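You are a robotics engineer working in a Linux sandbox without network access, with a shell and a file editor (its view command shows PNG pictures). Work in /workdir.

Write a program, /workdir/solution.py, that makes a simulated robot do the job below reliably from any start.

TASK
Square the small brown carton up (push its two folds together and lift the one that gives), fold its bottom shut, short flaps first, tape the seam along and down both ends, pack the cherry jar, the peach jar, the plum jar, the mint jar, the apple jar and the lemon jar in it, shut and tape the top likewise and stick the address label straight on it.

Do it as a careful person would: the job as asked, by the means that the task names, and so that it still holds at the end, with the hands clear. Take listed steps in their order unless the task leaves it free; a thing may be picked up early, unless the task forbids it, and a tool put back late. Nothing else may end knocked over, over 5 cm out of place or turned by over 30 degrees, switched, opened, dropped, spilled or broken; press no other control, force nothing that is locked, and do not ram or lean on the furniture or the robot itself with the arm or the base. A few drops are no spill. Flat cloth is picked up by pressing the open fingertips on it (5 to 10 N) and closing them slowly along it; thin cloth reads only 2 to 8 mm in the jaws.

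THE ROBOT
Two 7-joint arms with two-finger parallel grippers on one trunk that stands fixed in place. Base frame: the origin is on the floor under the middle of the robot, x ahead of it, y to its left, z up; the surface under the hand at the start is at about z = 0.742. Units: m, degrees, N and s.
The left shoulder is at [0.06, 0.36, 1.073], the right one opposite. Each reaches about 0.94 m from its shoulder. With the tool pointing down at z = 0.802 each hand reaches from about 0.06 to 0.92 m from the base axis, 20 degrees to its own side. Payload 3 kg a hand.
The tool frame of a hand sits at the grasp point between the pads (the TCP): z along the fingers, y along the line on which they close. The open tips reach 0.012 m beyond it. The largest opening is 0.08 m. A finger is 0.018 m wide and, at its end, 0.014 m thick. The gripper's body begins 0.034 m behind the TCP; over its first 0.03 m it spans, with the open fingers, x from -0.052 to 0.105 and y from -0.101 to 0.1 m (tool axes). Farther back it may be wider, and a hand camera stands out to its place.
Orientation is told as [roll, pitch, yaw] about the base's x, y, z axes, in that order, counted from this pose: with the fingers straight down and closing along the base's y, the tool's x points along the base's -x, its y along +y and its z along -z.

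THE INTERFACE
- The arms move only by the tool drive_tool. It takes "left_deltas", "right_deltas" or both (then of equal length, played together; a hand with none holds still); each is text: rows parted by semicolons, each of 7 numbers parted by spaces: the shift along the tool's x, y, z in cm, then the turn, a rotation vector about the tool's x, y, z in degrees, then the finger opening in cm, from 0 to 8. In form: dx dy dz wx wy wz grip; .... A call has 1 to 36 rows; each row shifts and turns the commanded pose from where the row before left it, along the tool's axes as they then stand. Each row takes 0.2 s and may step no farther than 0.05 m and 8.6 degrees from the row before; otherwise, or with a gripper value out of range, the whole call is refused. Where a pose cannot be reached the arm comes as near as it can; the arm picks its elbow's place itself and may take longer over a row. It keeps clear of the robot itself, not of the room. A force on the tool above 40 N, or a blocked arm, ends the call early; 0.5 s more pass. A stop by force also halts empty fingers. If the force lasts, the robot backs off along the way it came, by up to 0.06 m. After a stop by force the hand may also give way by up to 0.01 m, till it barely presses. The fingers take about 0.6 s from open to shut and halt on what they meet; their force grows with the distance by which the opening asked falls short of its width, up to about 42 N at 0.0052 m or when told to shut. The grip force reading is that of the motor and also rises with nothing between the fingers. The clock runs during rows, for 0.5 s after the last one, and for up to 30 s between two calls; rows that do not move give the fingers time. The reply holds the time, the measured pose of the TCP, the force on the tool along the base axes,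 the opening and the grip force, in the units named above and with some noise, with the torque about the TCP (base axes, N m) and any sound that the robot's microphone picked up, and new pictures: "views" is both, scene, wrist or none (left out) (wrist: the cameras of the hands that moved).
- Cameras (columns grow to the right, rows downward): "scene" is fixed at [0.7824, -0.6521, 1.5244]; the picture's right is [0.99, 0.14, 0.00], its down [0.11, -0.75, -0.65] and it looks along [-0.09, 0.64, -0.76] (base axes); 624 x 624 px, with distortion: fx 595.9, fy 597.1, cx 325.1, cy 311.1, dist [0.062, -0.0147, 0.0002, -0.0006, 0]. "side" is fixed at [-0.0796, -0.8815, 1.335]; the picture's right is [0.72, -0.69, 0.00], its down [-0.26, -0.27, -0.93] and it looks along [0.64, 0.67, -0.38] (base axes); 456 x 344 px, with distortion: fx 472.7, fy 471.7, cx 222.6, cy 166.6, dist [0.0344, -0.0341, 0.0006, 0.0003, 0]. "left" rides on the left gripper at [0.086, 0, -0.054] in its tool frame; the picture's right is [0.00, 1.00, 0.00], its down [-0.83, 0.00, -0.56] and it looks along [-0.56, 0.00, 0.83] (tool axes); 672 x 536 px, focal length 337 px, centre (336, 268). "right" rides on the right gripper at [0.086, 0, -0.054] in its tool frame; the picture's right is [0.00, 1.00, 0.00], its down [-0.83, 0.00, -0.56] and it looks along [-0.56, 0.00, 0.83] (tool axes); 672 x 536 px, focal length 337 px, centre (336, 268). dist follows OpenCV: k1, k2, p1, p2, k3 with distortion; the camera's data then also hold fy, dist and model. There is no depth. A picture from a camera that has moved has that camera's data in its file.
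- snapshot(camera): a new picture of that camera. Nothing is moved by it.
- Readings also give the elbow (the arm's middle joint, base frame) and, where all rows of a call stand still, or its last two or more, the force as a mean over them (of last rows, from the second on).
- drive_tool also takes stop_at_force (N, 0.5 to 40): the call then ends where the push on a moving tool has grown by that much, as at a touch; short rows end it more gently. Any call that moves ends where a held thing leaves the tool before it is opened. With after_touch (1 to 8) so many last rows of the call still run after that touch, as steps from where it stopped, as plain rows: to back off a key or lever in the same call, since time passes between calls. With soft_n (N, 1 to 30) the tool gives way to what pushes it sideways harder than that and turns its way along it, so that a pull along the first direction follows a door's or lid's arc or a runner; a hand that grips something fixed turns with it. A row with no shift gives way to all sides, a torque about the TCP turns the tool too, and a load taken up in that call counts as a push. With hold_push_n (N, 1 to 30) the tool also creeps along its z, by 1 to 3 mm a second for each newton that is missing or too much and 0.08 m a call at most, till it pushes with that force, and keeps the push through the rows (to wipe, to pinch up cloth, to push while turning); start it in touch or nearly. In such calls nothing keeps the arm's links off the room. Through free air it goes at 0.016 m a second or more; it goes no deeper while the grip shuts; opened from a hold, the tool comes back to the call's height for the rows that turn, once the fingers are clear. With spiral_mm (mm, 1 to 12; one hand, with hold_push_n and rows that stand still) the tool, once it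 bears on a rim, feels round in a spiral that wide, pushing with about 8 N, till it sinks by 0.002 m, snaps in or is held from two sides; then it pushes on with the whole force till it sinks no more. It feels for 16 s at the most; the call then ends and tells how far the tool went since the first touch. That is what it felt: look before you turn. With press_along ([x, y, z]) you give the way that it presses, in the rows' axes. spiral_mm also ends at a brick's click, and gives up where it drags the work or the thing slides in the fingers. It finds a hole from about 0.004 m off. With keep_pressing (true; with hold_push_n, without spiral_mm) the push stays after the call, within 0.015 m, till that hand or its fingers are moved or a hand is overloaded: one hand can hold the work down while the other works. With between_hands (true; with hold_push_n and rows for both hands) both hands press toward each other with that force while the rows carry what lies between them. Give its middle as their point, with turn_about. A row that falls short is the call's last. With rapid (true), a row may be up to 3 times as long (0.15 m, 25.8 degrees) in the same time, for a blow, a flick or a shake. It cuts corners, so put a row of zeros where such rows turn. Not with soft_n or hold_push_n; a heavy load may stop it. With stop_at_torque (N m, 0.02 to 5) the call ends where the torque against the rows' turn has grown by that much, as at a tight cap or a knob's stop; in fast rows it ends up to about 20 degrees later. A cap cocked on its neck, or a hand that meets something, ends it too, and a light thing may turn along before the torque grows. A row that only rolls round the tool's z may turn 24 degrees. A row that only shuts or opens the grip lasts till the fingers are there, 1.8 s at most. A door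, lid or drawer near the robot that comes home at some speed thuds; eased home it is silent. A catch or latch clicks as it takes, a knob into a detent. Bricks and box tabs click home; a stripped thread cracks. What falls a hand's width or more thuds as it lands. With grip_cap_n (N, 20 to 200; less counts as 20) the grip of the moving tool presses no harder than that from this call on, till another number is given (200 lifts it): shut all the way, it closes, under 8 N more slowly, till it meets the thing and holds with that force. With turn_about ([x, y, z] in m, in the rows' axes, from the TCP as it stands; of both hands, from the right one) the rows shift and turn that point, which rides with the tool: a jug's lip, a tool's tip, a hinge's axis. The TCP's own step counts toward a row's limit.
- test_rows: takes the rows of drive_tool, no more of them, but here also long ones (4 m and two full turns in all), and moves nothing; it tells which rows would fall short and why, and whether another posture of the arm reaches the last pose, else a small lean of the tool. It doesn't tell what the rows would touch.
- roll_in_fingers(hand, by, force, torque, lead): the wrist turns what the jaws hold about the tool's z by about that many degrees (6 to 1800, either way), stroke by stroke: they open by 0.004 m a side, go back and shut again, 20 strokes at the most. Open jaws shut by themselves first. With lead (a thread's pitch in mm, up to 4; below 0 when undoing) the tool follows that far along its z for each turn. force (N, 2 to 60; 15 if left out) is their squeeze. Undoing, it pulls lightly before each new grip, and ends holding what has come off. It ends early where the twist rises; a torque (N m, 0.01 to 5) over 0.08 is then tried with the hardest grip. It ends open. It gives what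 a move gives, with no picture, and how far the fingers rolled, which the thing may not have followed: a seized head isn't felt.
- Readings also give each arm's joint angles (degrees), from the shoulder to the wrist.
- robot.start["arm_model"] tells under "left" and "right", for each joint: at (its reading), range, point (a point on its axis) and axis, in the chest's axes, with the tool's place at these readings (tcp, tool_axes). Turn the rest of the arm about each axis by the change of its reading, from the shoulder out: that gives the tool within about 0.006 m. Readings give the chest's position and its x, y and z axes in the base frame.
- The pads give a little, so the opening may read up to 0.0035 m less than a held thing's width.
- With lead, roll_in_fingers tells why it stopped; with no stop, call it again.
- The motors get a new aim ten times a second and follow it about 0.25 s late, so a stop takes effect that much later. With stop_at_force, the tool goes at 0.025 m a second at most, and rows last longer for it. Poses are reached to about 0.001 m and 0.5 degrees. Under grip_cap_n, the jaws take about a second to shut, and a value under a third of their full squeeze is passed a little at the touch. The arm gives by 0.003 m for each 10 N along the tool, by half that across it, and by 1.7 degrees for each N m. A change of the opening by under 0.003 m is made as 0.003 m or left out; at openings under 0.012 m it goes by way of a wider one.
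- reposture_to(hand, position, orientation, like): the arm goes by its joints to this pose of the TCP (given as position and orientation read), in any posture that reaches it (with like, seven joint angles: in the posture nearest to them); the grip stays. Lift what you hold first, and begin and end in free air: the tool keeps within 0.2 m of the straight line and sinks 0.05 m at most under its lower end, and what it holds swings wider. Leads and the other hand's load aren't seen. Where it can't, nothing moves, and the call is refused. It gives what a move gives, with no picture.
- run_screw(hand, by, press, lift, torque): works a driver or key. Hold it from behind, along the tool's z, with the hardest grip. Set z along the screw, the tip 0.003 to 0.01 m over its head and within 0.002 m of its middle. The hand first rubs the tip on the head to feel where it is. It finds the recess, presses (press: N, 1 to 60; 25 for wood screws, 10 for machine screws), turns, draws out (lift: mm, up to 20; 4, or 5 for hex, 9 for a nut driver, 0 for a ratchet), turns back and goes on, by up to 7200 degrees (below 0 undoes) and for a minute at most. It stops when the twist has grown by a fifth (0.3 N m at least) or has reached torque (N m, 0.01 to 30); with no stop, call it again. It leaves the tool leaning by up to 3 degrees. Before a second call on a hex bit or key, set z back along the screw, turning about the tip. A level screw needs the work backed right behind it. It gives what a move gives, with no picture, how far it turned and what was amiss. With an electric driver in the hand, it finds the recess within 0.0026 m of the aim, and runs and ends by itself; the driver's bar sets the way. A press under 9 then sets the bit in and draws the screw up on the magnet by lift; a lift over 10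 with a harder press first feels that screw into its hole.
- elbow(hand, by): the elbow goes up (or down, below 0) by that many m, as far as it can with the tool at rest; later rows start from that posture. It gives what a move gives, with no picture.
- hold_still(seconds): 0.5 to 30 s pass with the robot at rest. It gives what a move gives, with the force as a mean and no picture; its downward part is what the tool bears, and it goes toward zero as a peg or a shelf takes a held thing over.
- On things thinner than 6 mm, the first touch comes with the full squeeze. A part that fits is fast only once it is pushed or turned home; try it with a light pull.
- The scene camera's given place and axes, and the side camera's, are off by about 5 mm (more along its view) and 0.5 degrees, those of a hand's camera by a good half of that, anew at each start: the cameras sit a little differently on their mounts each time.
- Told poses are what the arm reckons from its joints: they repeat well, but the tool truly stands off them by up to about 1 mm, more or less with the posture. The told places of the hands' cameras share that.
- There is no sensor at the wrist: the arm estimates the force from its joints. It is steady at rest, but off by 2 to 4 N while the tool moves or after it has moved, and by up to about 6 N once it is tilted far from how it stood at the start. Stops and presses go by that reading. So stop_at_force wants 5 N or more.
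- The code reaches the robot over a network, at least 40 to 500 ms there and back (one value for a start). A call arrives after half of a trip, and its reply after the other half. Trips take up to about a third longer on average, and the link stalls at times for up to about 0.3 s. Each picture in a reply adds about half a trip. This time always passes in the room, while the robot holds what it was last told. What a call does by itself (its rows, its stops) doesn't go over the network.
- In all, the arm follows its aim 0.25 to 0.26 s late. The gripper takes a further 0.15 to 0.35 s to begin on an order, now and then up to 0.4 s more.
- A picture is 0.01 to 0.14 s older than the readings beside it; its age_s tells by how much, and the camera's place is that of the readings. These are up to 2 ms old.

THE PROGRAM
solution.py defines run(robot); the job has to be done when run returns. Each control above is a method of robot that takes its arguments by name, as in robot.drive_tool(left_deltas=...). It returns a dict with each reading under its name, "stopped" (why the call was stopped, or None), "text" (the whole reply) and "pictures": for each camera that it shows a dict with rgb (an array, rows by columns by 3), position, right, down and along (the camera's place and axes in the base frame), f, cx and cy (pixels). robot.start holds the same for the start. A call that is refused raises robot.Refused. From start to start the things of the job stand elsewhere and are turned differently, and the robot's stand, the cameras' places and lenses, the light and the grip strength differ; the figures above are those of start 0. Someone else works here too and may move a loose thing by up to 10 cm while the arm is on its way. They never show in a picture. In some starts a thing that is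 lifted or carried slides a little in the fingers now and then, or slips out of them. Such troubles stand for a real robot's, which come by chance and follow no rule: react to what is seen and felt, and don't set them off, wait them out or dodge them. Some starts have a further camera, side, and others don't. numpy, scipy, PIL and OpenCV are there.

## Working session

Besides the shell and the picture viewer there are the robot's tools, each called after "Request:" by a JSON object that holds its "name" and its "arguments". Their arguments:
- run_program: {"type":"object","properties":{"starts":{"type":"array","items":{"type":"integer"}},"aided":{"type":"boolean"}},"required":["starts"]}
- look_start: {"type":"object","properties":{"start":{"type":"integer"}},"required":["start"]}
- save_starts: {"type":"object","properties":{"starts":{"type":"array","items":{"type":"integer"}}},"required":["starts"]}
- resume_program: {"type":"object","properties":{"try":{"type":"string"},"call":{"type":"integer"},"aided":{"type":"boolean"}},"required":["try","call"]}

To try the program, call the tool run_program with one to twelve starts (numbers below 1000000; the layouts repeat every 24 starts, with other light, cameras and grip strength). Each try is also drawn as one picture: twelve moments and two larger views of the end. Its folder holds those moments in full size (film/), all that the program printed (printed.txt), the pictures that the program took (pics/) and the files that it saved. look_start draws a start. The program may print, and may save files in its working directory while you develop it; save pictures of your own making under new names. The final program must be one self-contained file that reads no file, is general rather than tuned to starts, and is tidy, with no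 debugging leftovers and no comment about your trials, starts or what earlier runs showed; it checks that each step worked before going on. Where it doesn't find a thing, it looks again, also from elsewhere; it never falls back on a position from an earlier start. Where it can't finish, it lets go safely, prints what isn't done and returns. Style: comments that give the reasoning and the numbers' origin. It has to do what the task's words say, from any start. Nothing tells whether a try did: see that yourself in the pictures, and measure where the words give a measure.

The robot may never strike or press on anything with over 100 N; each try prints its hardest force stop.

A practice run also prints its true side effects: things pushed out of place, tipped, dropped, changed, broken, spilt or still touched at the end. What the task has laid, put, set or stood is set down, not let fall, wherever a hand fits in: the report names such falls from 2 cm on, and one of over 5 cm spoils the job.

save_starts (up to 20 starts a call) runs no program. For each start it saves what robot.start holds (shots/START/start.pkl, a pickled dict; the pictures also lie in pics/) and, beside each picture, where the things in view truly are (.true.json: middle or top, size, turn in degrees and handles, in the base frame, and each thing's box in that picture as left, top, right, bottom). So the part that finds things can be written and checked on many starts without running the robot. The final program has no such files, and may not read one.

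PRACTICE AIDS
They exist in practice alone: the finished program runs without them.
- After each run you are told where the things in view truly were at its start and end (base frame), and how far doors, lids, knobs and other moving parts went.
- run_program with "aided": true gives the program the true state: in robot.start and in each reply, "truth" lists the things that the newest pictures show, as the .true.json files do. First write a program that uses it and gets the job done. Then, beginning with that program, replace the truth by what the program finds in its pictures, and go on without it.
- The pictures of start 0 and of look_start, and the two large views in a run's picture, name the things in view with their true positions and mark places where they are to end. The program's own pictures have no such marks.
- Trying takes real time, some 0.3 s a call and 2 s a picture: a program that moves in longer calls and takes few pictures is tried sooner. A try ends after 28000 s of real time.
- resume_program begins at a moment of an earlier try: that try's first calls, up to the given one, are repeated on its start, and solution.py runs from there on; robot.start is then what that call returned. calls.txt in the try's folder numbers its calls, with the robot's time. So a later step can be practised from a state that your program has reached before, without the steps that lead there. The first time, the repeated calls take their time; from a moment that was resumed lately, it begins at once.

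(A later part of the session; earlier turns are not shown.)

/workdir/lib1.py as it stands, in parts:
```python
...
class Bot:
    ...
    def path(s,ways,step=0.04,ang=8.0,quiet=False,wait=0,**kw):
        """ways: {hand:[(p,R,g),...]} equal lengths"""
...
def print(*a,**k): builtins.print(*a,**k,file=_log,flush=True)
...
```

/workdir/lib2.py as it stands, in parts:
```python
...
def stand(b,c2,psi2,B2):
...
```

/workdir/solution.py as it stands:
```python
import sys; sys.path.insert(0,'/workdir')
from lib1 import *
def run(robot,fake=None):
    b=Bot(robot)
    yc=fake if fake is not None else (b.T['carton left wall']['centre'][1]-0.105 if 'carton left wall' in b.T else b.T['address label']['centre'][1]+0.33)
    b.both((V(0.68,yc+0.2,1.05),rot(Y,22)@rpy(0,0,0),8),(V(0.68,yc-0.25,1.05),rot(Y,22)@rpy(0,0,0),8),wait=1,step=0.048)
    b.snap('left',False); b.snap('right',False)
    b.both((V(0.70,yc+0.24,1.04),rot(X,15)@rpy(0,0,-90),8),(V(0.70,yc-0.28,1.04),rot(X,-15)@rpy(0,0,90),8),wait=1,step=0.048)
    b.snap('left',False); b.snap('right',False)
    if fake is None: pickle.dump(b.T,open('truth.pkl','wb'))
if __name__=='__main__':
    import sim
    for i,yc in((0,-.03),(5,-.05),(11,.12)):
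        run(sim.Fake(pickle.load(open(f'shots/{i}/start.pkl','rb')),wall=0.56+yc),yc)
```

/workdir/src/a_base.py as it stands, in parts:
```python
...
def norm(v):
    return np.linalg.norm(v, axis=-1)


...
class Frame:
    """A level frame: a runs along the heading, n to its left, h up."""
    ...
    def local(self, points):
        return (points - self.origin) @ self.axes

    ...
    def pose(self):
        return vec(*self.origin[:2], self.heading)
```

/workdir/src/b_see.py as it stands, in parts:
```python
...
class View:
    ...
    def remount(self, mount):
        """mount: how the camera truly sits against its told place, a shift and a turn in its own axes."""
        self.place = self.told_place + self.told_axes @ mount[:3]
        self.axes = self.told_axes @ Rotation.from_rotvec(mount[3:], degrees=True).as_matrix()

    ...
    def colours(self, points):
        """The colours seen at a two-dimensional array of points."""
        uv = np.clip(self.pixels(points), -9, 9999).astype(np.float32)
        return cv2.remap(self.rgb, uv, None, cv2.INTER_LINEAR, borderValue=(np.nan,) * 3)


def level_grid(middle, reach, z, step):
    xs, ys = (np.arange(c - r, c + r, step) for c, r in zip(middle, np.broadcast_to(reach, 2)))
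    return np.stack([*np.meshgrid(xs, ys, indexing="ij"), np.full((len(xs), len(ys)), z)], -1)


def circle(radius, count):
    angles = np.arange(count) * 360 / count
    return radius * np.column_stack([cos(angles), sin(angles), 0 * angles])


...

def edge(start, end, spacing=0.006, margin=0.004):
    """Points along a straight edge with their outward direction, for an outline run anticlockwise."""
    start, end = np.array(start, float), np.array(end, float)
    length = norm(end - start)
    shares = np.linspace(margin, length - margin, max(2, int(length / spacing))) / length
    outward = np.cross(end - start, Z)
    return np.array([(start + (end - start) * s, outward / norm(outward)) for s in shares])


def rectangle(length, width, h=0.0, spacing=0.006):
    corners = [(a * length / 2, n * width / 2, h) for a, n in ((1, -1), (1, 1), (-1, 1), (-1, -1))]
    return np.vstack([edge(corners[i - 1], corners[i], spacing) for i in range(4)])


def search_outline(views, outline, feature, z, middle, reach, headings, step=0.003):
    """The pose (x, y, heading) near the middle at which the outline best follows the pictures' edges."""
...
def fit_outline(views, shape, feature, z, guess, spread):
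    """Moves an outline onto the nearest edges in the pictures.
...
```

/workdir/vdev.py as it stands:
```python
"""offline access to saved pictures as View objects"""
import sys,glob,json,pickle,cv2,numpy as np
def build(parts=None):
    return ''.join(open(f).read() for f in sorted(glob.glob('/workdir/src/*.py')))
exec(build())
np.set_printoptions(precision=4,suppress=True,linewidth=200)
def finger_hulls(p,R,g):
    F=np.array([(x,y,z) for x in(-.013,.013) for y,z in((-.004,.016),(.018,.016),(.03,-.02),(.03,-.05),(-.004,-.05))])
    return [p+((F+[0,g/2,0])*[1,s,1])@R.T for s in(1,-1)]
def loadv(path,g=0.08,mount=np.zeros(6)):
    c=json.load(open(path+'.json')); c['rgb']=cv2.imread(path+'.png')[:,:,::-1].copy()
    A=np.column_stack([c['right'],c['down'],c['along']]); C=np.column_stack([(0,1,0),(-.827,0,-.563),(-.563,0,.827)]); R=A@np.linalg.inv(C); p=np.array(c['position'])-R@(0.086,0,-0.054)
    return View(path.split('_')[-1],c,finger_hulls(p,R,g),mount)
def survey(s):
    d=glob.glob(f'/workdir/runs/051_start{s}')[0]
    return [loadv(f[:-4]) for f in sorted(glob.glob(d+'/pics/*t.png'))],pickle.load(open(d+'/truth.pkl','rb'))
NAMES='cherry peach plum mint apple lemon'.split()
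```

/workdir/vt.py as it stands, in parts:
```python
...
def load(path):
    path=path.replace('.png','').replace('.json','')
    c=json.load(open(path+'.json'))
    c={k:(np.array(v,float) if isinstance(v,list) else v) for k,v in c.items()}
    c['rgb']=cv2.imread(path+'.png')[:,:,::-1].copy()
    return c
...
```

View /workdir/v/m.png

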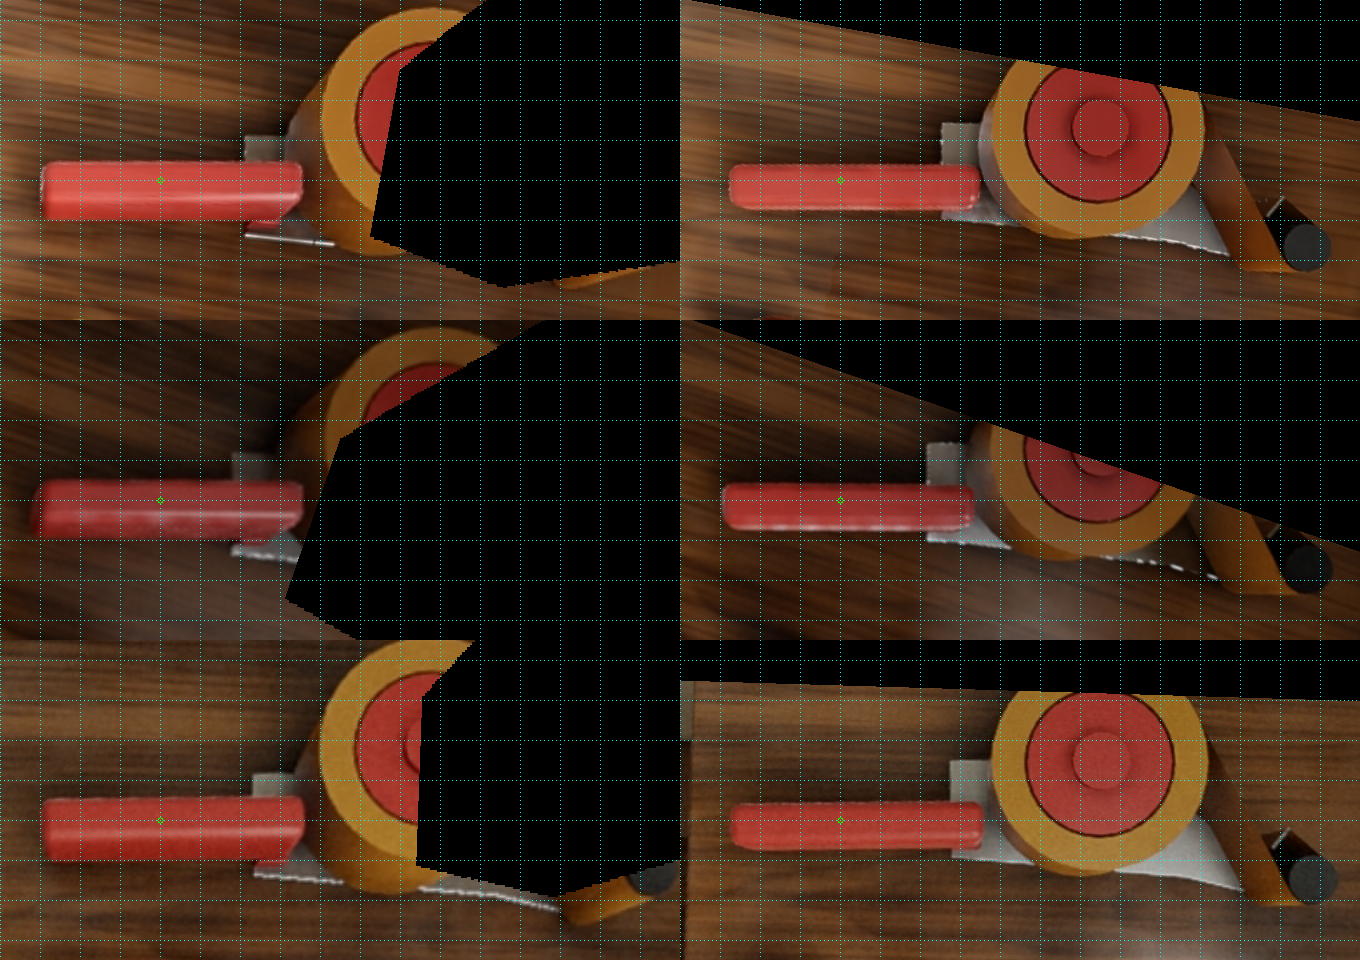

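```bash
cd /workdir; grep -v '^import\|^from' runs/047_start0/solution.py; grep 'feel\|heard\|gun' runs/047_start0/log.txt | cut -c1-130; for r in 044 046; do echo "## $r"; grep -v '^import\|^from' runs/${r}_start0/solution.py | head -24; done
```

```text
def run(robot,fake=False):
    b=Bot(robot); B=Box((0.6415,0.0218),22,0.8345)
    if not fake: b.cmd['right']=(b.cmd['right'][0]-Z*0.005,b.cmd['right'][1])
    b.move('left',V(0.56,0.25,1.05),rpy(0,0,-100))
    pg,Rg=take_gun(b,(0.672,0.3132),8.7)
    if fake: robot.extra=sim.GUN
    hp,R=tape2(b,B,fake=fake)
    b.path({'left':[(V(0.65,0.27,1.08),rot(Y,30)@Rg,0),(pg+Z*0.1,Rg,0)]},quiet=True)
    b.path({'left':[(pg+Z*0.02,Rg,0),(pg,Rg,0)]},step=0.015,wait=2); b.move('left',g=5,wait=2,quiet=True); b.move('left',pg+Z*0.15,quiet=True)
    b.path({'right':[(hp+Z*0.09,R,8),(V(0.76,-0.08,1.0),rpy(0,0,150),8)]}); b.snap('right'); 
    b.path({'right':[(V(0.6,-0.15,1.0),rpy(0,0,70),8),(V(0.5,-0.1,0.95),rpy(0,0,20),8)]}); b.snap('right'); b.move('right',V(0.55,-0.35,1.05),rpy(0,0,0)); b.snap('scene'); b.snap('side')
if __name__=='__main__':
    import sim, lib2; lib2.gunchk=lambda b:0
    run(sim.Fake(q={'left':[-32, 12, 50, 137, 66, 25, -114],'right':[0, 68, 42, 60, -1, 79, -114]}),True)
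    gun [ 43. -17.   0.] [-50.   0.   1.] 8.0 0 ctn [0.67, -0.049, 0.789] -158.0
    gun [ 43. -17.  -0.] [-50.  -0.   0.] 64.0 89 ctn [0.67, -0.049, 0.789] -158.0
   feel near -0.1300 f 0.0 t 0.0 lag -0.2 0.022
   feel near -0.1280 f -0.3 t -0.1 lag -1.0 0.022
   feel near -0.1260 f -0.2 t -0.0 lag -0.7 0.022
   feel near -0.1240 f -0.6 t -0.4 lag -0.4 0.022
   feel near -0.1220 f -0.0 t -0.2 lag -1.1 0.022
   feel near -0.1200 f 0.8 t -0.5 lag -0.5 0.022
   feel near -0.1180 f 1.8 t 0.4 lag 0.8 0.022
   feel near -0.1160 f 3.7 t 1.8 lag 2.5 0.022
   feel near -0.1140 f 3.6 t 3.7 lag 4.3 0.022
    ['heard: rip, snap, rip, rip']
    ['heard: rip']
    gun [ 44. -18.  -0.] [-51.  -0.   0.] -159.0 90 ctn [0.67, -0.049, 0.789] -158.0
   feel top 0.0160 f 0.0 t 0.0 lag 0.2 0.022
   feel top 0.0150 f 2.2 t -11.1 lag 1.2 0.022
   feel top 0.0140 f 4.5 t -20.0 lag 2.2 0.022
   feel top 0.0130 f 6.7 t -28.9 lag 3.2 0.022
    ['heard: rip']
    gun [ 43. -18.  -0.] [-51.   0.   1.] -158.0 90 ctn [0.67, -0.049, 0.789] -158.0
    ['heard: rip, rip, rip, rip, rip']
    gun [ 42. -18.   0.] [-50.   1.   1.] -158.0 90 ctn [0.67, -0.049, 0.789] -158.0
   feel far 0.1250 f 0.0 t 0.0 lag -0.3 0.022
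   feel far 0.1235 f 1.5 t 0.6 lag 0.7 0.022
   feel far 0.1220 f 3.0 t 2.3 lag 2.2 0.022
   feel far 0.1205 f 5.9 t 4.0 lag 3.2 0.022
   feel far 0.1190 f 6.9 t 3.0 lag 4.8 0.022
   feel far 0.1175 f 7.4 t 3.9 lag 5.5 0.022
   feel far 0.1160 f 8.4 t 4.4 lag 5.4 0.0223
   feel far 0.1145 f 8.5 t 4.7 lag 5.4 0.0223
   feel far 0.1130 f 9.0 t 4.9 lag 6.2 0.0223
   feel far 0.1115 f 9.4 t 4.7 lag 6.5 0.0226
    ['heard: rip, snap, rip']
    gun [ 44. -15.  -0.] [-50.  -2.   1.] -158.0 90 ctn [0.67, -0.049, 0.789] -158.0
    ['heard: snap']
    gun [ 44. -18.   1.] [-49.   0.   1.] 141.0 90 ctn [0.67, -0.049, 0.789] -158.0
## 044
def run(robot,fake=False):
    b=Bot(robot); B=Box((0.651,-0.004),29,0.9085)
    c2=lay(b,B,(0.69,0.0),10)
    stand(b,c2,10,Box((0.635,0.02),18,0.8345))
if __name__=='__main__':
    import sim; f=sim.Fake(q={'left':[12,28,-10,100,8,55,-172],'right':[2,-9,4,128,0,61,6]}); run(f,True)
## 046
def run(robot,fake=False):
    b=Bot(robot); B=Box((0.635,0.0195),18,0.8345)
    for n,c in dict(mint=(.681,-.55),apple=(.6,-.55),lemon=(.62,-.30)).items(): b.T[n+' jar']={'centre':[*c,0.77]}
    b.repost('right',V(0.6,-0.35,1.05),rpy(0,0,0),[2,-9,4,128,0,61,6])
    R=rpy(0,-15,0)
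    b.path({'right':[(V(.897,-.303,0.88),R,7),(V(.897,-.303,0.788),R,7)]},step=0.03,wait=1); b.move('right',g=0,grip_cap_n=40,wait=1)
    b.path({'right':[(V(.897,-.303,0.88),R,0),(V(.66,-.3,0.88),R,0),(V(.62,-.3,0.80),R,0)]}); b.move('right',V(.62,-.3,0.788),step=0.005,wait=1); b.move('right',g=7); b.move('right',V(.62,-.3,0.9))
    pack_one(b,B,'right','mint',0.05,-0.015,0,5)
    pack_one(b,B,'right','apple',-0.05,-0.015,180,5,push=-1,ypick=70)
    pack_one(b,B,'right','lemon',-0.05,0.015,180,5,ypick=70)
    B.ds=B.d
    b.repost('right',V(0.5,-0.1,1.05),B.R(0,10,-20),[0,0,35,135,15,30,-6]); b.repost('left',V(0.72,0.12,1.05),B.R(-180,-18),[-5,30,30,90,-5,50,-130])
    crease_shorts(b,B,106)
    close_longs(b,B,-84)
if __name__=='__main__':
    import sim; f=sim.Fake(q={'left':[23,3,-12,129,4,53,26],'right':[108, -64, -84, 119, -64, 83, 48]}); import lib2; lib2.jars=lambda *a:0; run(f,True)
```

```bash
cd /workdir; cat >> src/b_see.py <<'E'


# The flat carton's frame has its origin midway between the folds, with the bottom flaps toward -a.
FOLD = 0.18                            # from there to each fold
FLAT_DEPTH = WALL_H / 2 + FLAP + 0.0005  # and to the long flaps' edges


def flat_outline():
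    """The lower layer shows at the left, the upper one at the right; heights are above the table."""
    a, n = FLAT_DEPTH, FOLD - CARD
    return np.vstack([edge((a, n, 0.005), (-a, n, 0.005)), edge((-a, -n, 0.009), (a, -n, 0.009)),
                      edge((-a, n, 0.002), (-a, 0.035, 0.002)), edge((-a, 0.025, 0.011), (-a, -n, 0.011)),
                      edge((a, -n, 0.011), (a, 0.025, 0.011)), edge((a, 0.035, 0.002), (a, n, 0.002))])


def top_outline(left=90.0, right=90.0, skew=0.0):
    """The long flaps of a standing carton, about their creases. 90 is shut, 0 upright, -90 spread out."""
    edges = []
    for side, angle in ((1, left), (-1, right)):
        crease = vec(side * HALF_W * sin(skew), side * HALF_W * cos(skew), 0)
        rim = crease + FLAP * vec(0, -side * sin(angle), cos(angle))
        inner, outer = (rim, crease + side * Y * CARD / 2) if angle > 0 else (crease, rim)
        end = side * X * (HALF_L - CARD / 2)
        corners = [inner + end, outer + end, outer - end, inner - end]
        edges += [edge(corners[i], corners[i + 1], count=count) for i, count in enumerate((12, 24, 12))]
    return np.vstack(edges)


# The tape gun lies on its side. Its frame has a along the handle and its origin at the handle's mid height.
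GUN_Z = TABLE + 0.029
GUN_HUB, GUN_ROLLER, ROLLER_R = vec(0.129, 0.028, 0.026), vec(0.235, -0.032, 0), 0.0115


def gun_outline(half_width=0.012):
    """The red parts. The handle is tall, so it looks wider from the side."""
    ways, w = circle(1.0, 30), half_width
    return np.vstack([edge((-0.055, -w, 0), (0.045, -w, 0), count=16), edge((0.045, w, 0), (-0.055, w, 0), count=16),
                      np.stack([GUN_HUB + 0.036 * ways, ways], 1)])


def label_outline():
    return rectangle(LABEL_L, LABEL_W)


def locate(views, shape, feature, z, near, reach, swing, extra=(), extra_spread=()):
    """A thing within reach and swing of the pose near: its Frame, its shape's values, the fit's share."""
    headings = near[2] + np.arange(-swing, swing + 0.1, 3)
    rough = search_outline(views, shape(*extra), feature, z, near[:2], reach, headings)
    values, share = fit_outline(views, shape, feature, z, [*rough, *extra], [0.01, 0.01, 4, *extra_spread])
    return Frame(*values[:3], z), values[3:], share
E
python3 - <<'E'
s=open('src/b_see.py').read()
s=s.replace('''def edge(start, end, spacing=0.006, margin=0.004):''','''def edge(start, end, count=20):''')
s=s.replace('''    length = norm(end - start)
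    shares = np.linspace(margin, length - margin, max(2, int(length / spacing))) / length
''','''    shares = (np.arange(count) + 1) / (count + 1)
''')
s=s.replace('''def rectangle(length, width, h=0.0, spacing=0.006):
    corners = [(a * length / 2, n * width / 2, h) for a, n in ((1, -1), (1, 1), (-1, 1), (-1, -1))]
    return np.vstack([edge(corners[i - 1], corners[i], spacing) for i in range(4)])


''','')
s=s.replace('''    return rectangle(LABEL_L, LABEL_W)
''','''    corners = [(a * LABEL_L / 2, n * LABEL_W / 2, 0) for a, n in ((1, -1), (1, 1), (-1, 1), (-1, -1))]
    return np.vstack([edge(corners[i - 1], corners[i], count=15) for i in range(4)])
''')
s=s.replace("edge((a, n, 0.005), (-a, n, 0.005)), edge((-a, -n, 0.009), (a, -n, 0.009)),","edge((a, n, 0.005), (-a, n, 0.005), 30), edge((-a, -n, 0.009), (a, -n, 0.009), 30),")
open('src/b_see.py','w').write(s)
E
cat > /tmp/a.py <<'E'
import sys,time; sys.path.insert(0,'/workdir')
from vdev import *
M=pickle.load(open('v/mounts.pkl','rb'))
def err(F,c,yaw): return '%s %.1f'%((F.local(vec(*c[:2],0))[:2]*1000).round(1),(F.heading-yaw+90)%180-90)
for s in range(24,36):
    Vs,T=survey(s); t=time.time()
    c=T['carton']; cc=Frame(*c['centre'][:2],c['yaw']+90,0).at(0,-0.075)
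    F,_,sh=locate(Vs[:2],flat_outline,cardness,TABLE,(0.7,0.03,0),(0.13,0.25),30); o=' start %s %.2f'%(err(F,cc,c['yaw']+90),sh)
    for v in Vs: v.remount(M[s][v.hand])
    F,_,sh=locate(Vs[2:],flat_outline,cardness,TABLE,F.pose,0.03,6); o+=' flat %s %.2f'%(err(F,cc,c['yaw']+90),sh)
    G,w,sh=locate(Vs[::2],gun_outline,redness,GUN_Z,(0.7,0.4,0),(0.15,0.2),45,[0.013],[0.003]); g=T.get('red tape gun'); o+=' gun %s %.2f'%(err(G,g['handles'][0],g['yaw']) if g else G.pose.round(3),sh)
    L,_,sh=locate(Vs[1::2],label_outline,whiteness,LABEL_Z,(0.8,-0.3,0),(0.2,0.2),45); g=T['address label']; o+=' label %s %.2f'%(err(L,g['centre'],g['yaw']+90),sh)
    print(s,'%.1fs'%(time.time()-t),o)
E
python3 /tmp/a.py
```

```text
24 0.9s  start [-2.6  1.1] -0.7 0.62 flat [0.1 0.4] -0.1 0.73 gun [2.1 0.9] -1.2 0.79 label [1.  0.7] -0.3 0.99
25 0.9s  start [-1.4 -0.1] 0.2 0.54 flat [ 0.5 -0.3] 0.3 0.70 gun [2.1 1. ] -1.5 0.72 label [0.5 1.7] -0.1 0.99
26 0.9s  start [-3.6 -1.2] -0.3 0.65 flat [-0.7 -0.3] 0.1 0.70 gun [-22.   -0.2] 0.8 0.50 label [-1.2 -0.4] -0.4 0.96
27 0.9s  start [2.9 3.6] -1.1 0.60 flat [ 1.6 -1. ] -0.4 0.59 gun [ 0.745  0.409 -0.389] 0.65 label [ 1.8 -0.2] -0.3 0.99
28 0.9s  start [-3.8  3.1] 0.6 0.58 flat [-0.6  3.5] -0.1 0.61 gun [ 0.725  0.443 -6.264] 0.60 label [ 2.5 -0.1] 0.2 0.97
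29 0.9s  start [-2.5  0.1] -1.2 0.64 flat [-0.1 -0.5] -0.7 0.51 gun [0.758 0.335 5.705] 0.75 label [0.5 0.3] -0.5 0.98
30 0.9s  start [1.3 0.2] -0.4 0.78 flat [-0.6 -0.2] -0.4 0.70 gun [0.7 2.2] -0.3 0.74 label [ 0.6 -2.3] -0.4 0.99
31 0.9s  start [-1.8  1.9] -0.2 0.74 flat [ 0.4 -0.1] -0.3 0.68 gun [-21.   -0.8] -1.3 0.61 label [ 1.4 -0.7] -0.3 0.98
32 0.8s  start [-2.1 -3.1] 0.2 0.47 flat [-0.4  0.5] 0.0 0.73 gun [2.1 0.6] -1.4 0.79 label [1.4 2.1] -0.0 0.98
33 0.9s  start [-3.  2.] -0.1 0.56 flat [-0.4  0.3] 0.3 0.64 gun [-23.2  -0.1] 0.5 0.60 label [ 2.  -3.2] 0.1 0.96
34 0.9s  start [-1.6  6.5] -0.4 0.59 flat [-0.5 -0.1] -0.1 0.73 gun [ 0.8 -0.6] -0.0 0.76 label [ 0.8 -0.9] -0.3 0.98
35 0.9s  start [-3.8  2.2] -0.9 0.59 flat [-0.1  1. ] -0.3 0.68 gun [1.4 0.9] -1.4 0.82 label [0.5 1.3] 0.2 0.98
```

```bash
cd /workdir; python3 - <<'E'
s=open('src/b_see.py').read()
s=s.replace('''                      np.stack([GUN_HUB + 0.036 * ways, ways], 1)])''','''                      edge((-0.058, w, 0.006), (-0.058, -w, 0.006), count=10),
                      np.stack([GUN_HUB + 0.036 * ways, ways], 1)])''')
a=s.index('def flat_outline'); b=s.index('def top_outline')
s=s[:a]+'''def lying_outline(angle=2.0):
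    """The lying carton, opened by this angle: its lower layer shows at the left, its upper one at the right."""
    a, n = FLAT_DEPTH, FOLD - CARD
    low, high = 0.002, 0.0055 + 2 * HALF_W * sin(angle)
    right = -n + 2 * HALF_W * (1 - cos(angle))
    left = right + 2 * HALF_L - 0.012
    return np.vstack([edge((a, n, low + 0.003), (-a, n, low + 0.003), 30),
                      edge((-a, right, high - 0.002), (a, right, high - 0.002), 30),
                      edge((-a, left, high), (-a, right, high)), edge((a, right, high), (a, left, high)),
                      edge((-a, n, low), (-a, 0.1, low), 10), edge((a, 0.1, low), (a, n, low), 10)])


'''+s[b:]
s=s.replace('''def locate(''','''# The leaflet leans back on a stand. Its frame has its origin at the middle of its foot.
LEAFLET_HALF, LEAFLET_SLOPE = 0.21, 0.63


def leaflet_outline():
    w, top = LEAFLET_HALF, vec(LEAFLET_SLOPE, 0, 1) * 0.025
    return np.vstack([edge((0, w, 0), (0, -w, 0), 60), edge((0, -w, 0), top - w * Y, 12), edge(top + w * Y, (0, w, 0), 12)])


def table_edges(views, middle):
    """x of the table's front edge and y of its right and left ends, found outward from the y middle."""
    step = 0.002
    grid = level_grid((0.65, middle), (0.2, 0.75), TABLE, step)
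    rgb = np.array([view.colours(grid) for view in views])
    wood = np.nanmax((rgb[..., 0] - rgb[..., 2]) / (rgb[..., 0] + rgb[..., 2] + 20), 0)  # one view is free of glare
    # The wall and the next table are not brown; things on the table hide only part of a line across it.
    brown = np.nanpercentile(wood[len(wood) // 3:], 60, 0)
    plain = np.flatnonzero(cv2.blur(np.nan_to_num(brown), (1, 9))[:, 0] < 0.6 * np.nanmedian(brown))
    ys = grid[0, :, 1]
    right = max(ys[plain][ys[plain] < middle - 0.3], default=ys[0])
    left = min(ys[plain][ys[plain] > middle + 0.3], default=ys[-1])
    # The floor is wooden too, but darker.
    light = np.log(rgb.sum(-1) + 30)[:, :, (ys > right) & (ys < left)]
    rise = np.nan_to_num(np.nanmedian(light[:, 4:] - light[:, :-4], (0, 2)))
    return grid[rise.argmax() + 2, 0, 0], right, left


def locate(''')
open('src/b_see.py','w').write(s)
E
cat > /tmp/a.py <<'E'
import sys,time; sys.path.insert(0,'/workdir')
from vdev import *
M=pickle.load(open('v/mounts.pkl','rb'))
def err(F,c,yaw): return '%s %.1f'%((F.local(vec(*c[:2],0))[:2]*1000).round(1),(F.heading-yaw+90)%180-90)
for s in range(24,36):
    Vs,T=survey(s); t=time.time()
    c=T['carton']; cc=Frame(*c['centre'][:2],c['yaw']+90,0).at(0,-0.075)
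    for v in Vs: v.remount(M[s][v.hand])
    F,ph,sh=locate(Vs[2:],lying_outline,cardness,TABLE,(*cc[:2],0),0.1,24,[2],[10]); o=' flat %s %.1f %.2f'%(err(F,cc,c['yaw']+90),ph[0],sh)
    G,w,sh=locate(Vs[::2],gun_outline,redness,GUN_Z,(0.7,0.4,0),(0.15,0.2),45,[0.013],[0.003]); g=T.get('red tape gun'); o+=' gun %s %.2f'%(err(G,g['handles'][0],g['yaw']) if g else G.pose.round(3),sh)
    L,_,sh=locate(Vs,leaflet_outline,whiteness,TABLE,(0.9,cc[1],0),(0.12,0.15),21); g=T.get('carton leaflet'); o+=' board %s %.2f %s'%(L.pose.round(3),sh,g and (g['centre'][:2],g['yaw']))
    print(s,'%.1fs'%(time.time()-t),o,np.round(table_edges(Vs,cc[1]),3))
print(g)
E
python3 /tmp/a.py
```

```text
24 0.7s  flat [0.5 0.7] -0.1 3.0 0.75 gun [1.6 1.1] -1.2 0.78 board [ 0.879 -0.033  0.038] 0.84 None [ 0.546 -0.478  0.538]
25 0.7s  flat [0.8 0.6] 0.3 3.4 0.79 gun [2.6 0.9] -1.5 0.72 board [ 0.866  0.144 -2.196] 0.83 None [ 0.544 -0.33   0.684]
26 0.7s  flat [-0.   0.1] 0.1 3.5 0.80 gun [ 2.1 -0.1] -0.6 0.67 board [0.882 0.02  0.147] 0.70 None [ 0.544 -0.425  0.585]
27 0.7s  flat [1.7 0.5] -0.4 4.1 0.75 gun [ 0.739  0.408 -3.559] 0.58 board [0.869 0.001 1.996] 0.84 None [ 0.544 -0.336  0.588]
28 0.7s  flat [-0.6  2.6] 0.0 3.8 0.72 gun [ 0.724  0.443 -6.287] 0.51 board [ 0.858  0.058 -0.222] 0.69 None [ 0.546 -0.377  0.633]
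29 0.7s  flat [-0.2  1.3] -0.4 3.9 0.65 gun [0.757 0.335 5.915] 0.72 board [ 0.861  0.039 -1.874] 0.62 None [ 0.546 -0.477  0.535]
30 0.7s  flat [-0.3 -0.6] -0.2 3.4 0.76 gun [0.6 2.2] -0.3 0.72 board [0.882 0.12  0.263] 0.74 None [ 0.546 -0.324  0.686]
31 0.7s  flat [0.4 0.1] -0.3 2.9 0.76 gun [ 1.2 -0.3] -1.0 0.80 board [ 0.879  0.118 -0.204] 0.79 None [ 0.544 -0.325  0.689]
32 0.7s  flat [0.2 1. ] 0.0 3.3 0.78 gun [1.8 0.6] -1.4 0.76 board [0.796 0.015 0.538] 0.37 None [ 0.544 -0.429  0.589]
33 0.7s  flat [0.5 0.6] 0.1 3.7 0.69 gun [1.8 0.4] -0.7 0.77 board [ 0.87   0.023 -2.254] 0.70 None [ 0.546 -0.422  0.588]
34 0.7s  flat [-0.5  0.3] -0.0 2.7 0.77 gun [ 1.1 -0.6] -0.1 0.77 board [0.851 0.159 0.037] 0.67 None [ 0.546 -0.326  0.692]
35 0.7s  flat [-0.1  1.3] -0.2 3.1 0.76 gun [1.5 0.9] -1.4 0.81 board [0.881 0.118 0.268] 0.84 None [ 0.546 -0.328  0.684]
None
```

```bash
cd /workdir; ls; ls src
```

```text
__pycache__
crop.py
kin.py
lg
lib0.py
lib1.py
lib2.py
log.txt
mont.py
pics
rp
runs
shots
sim.py
solution.py
src
start0
tr.py
v
vdev.py
vt.py
a_base.py
b_see.py
```

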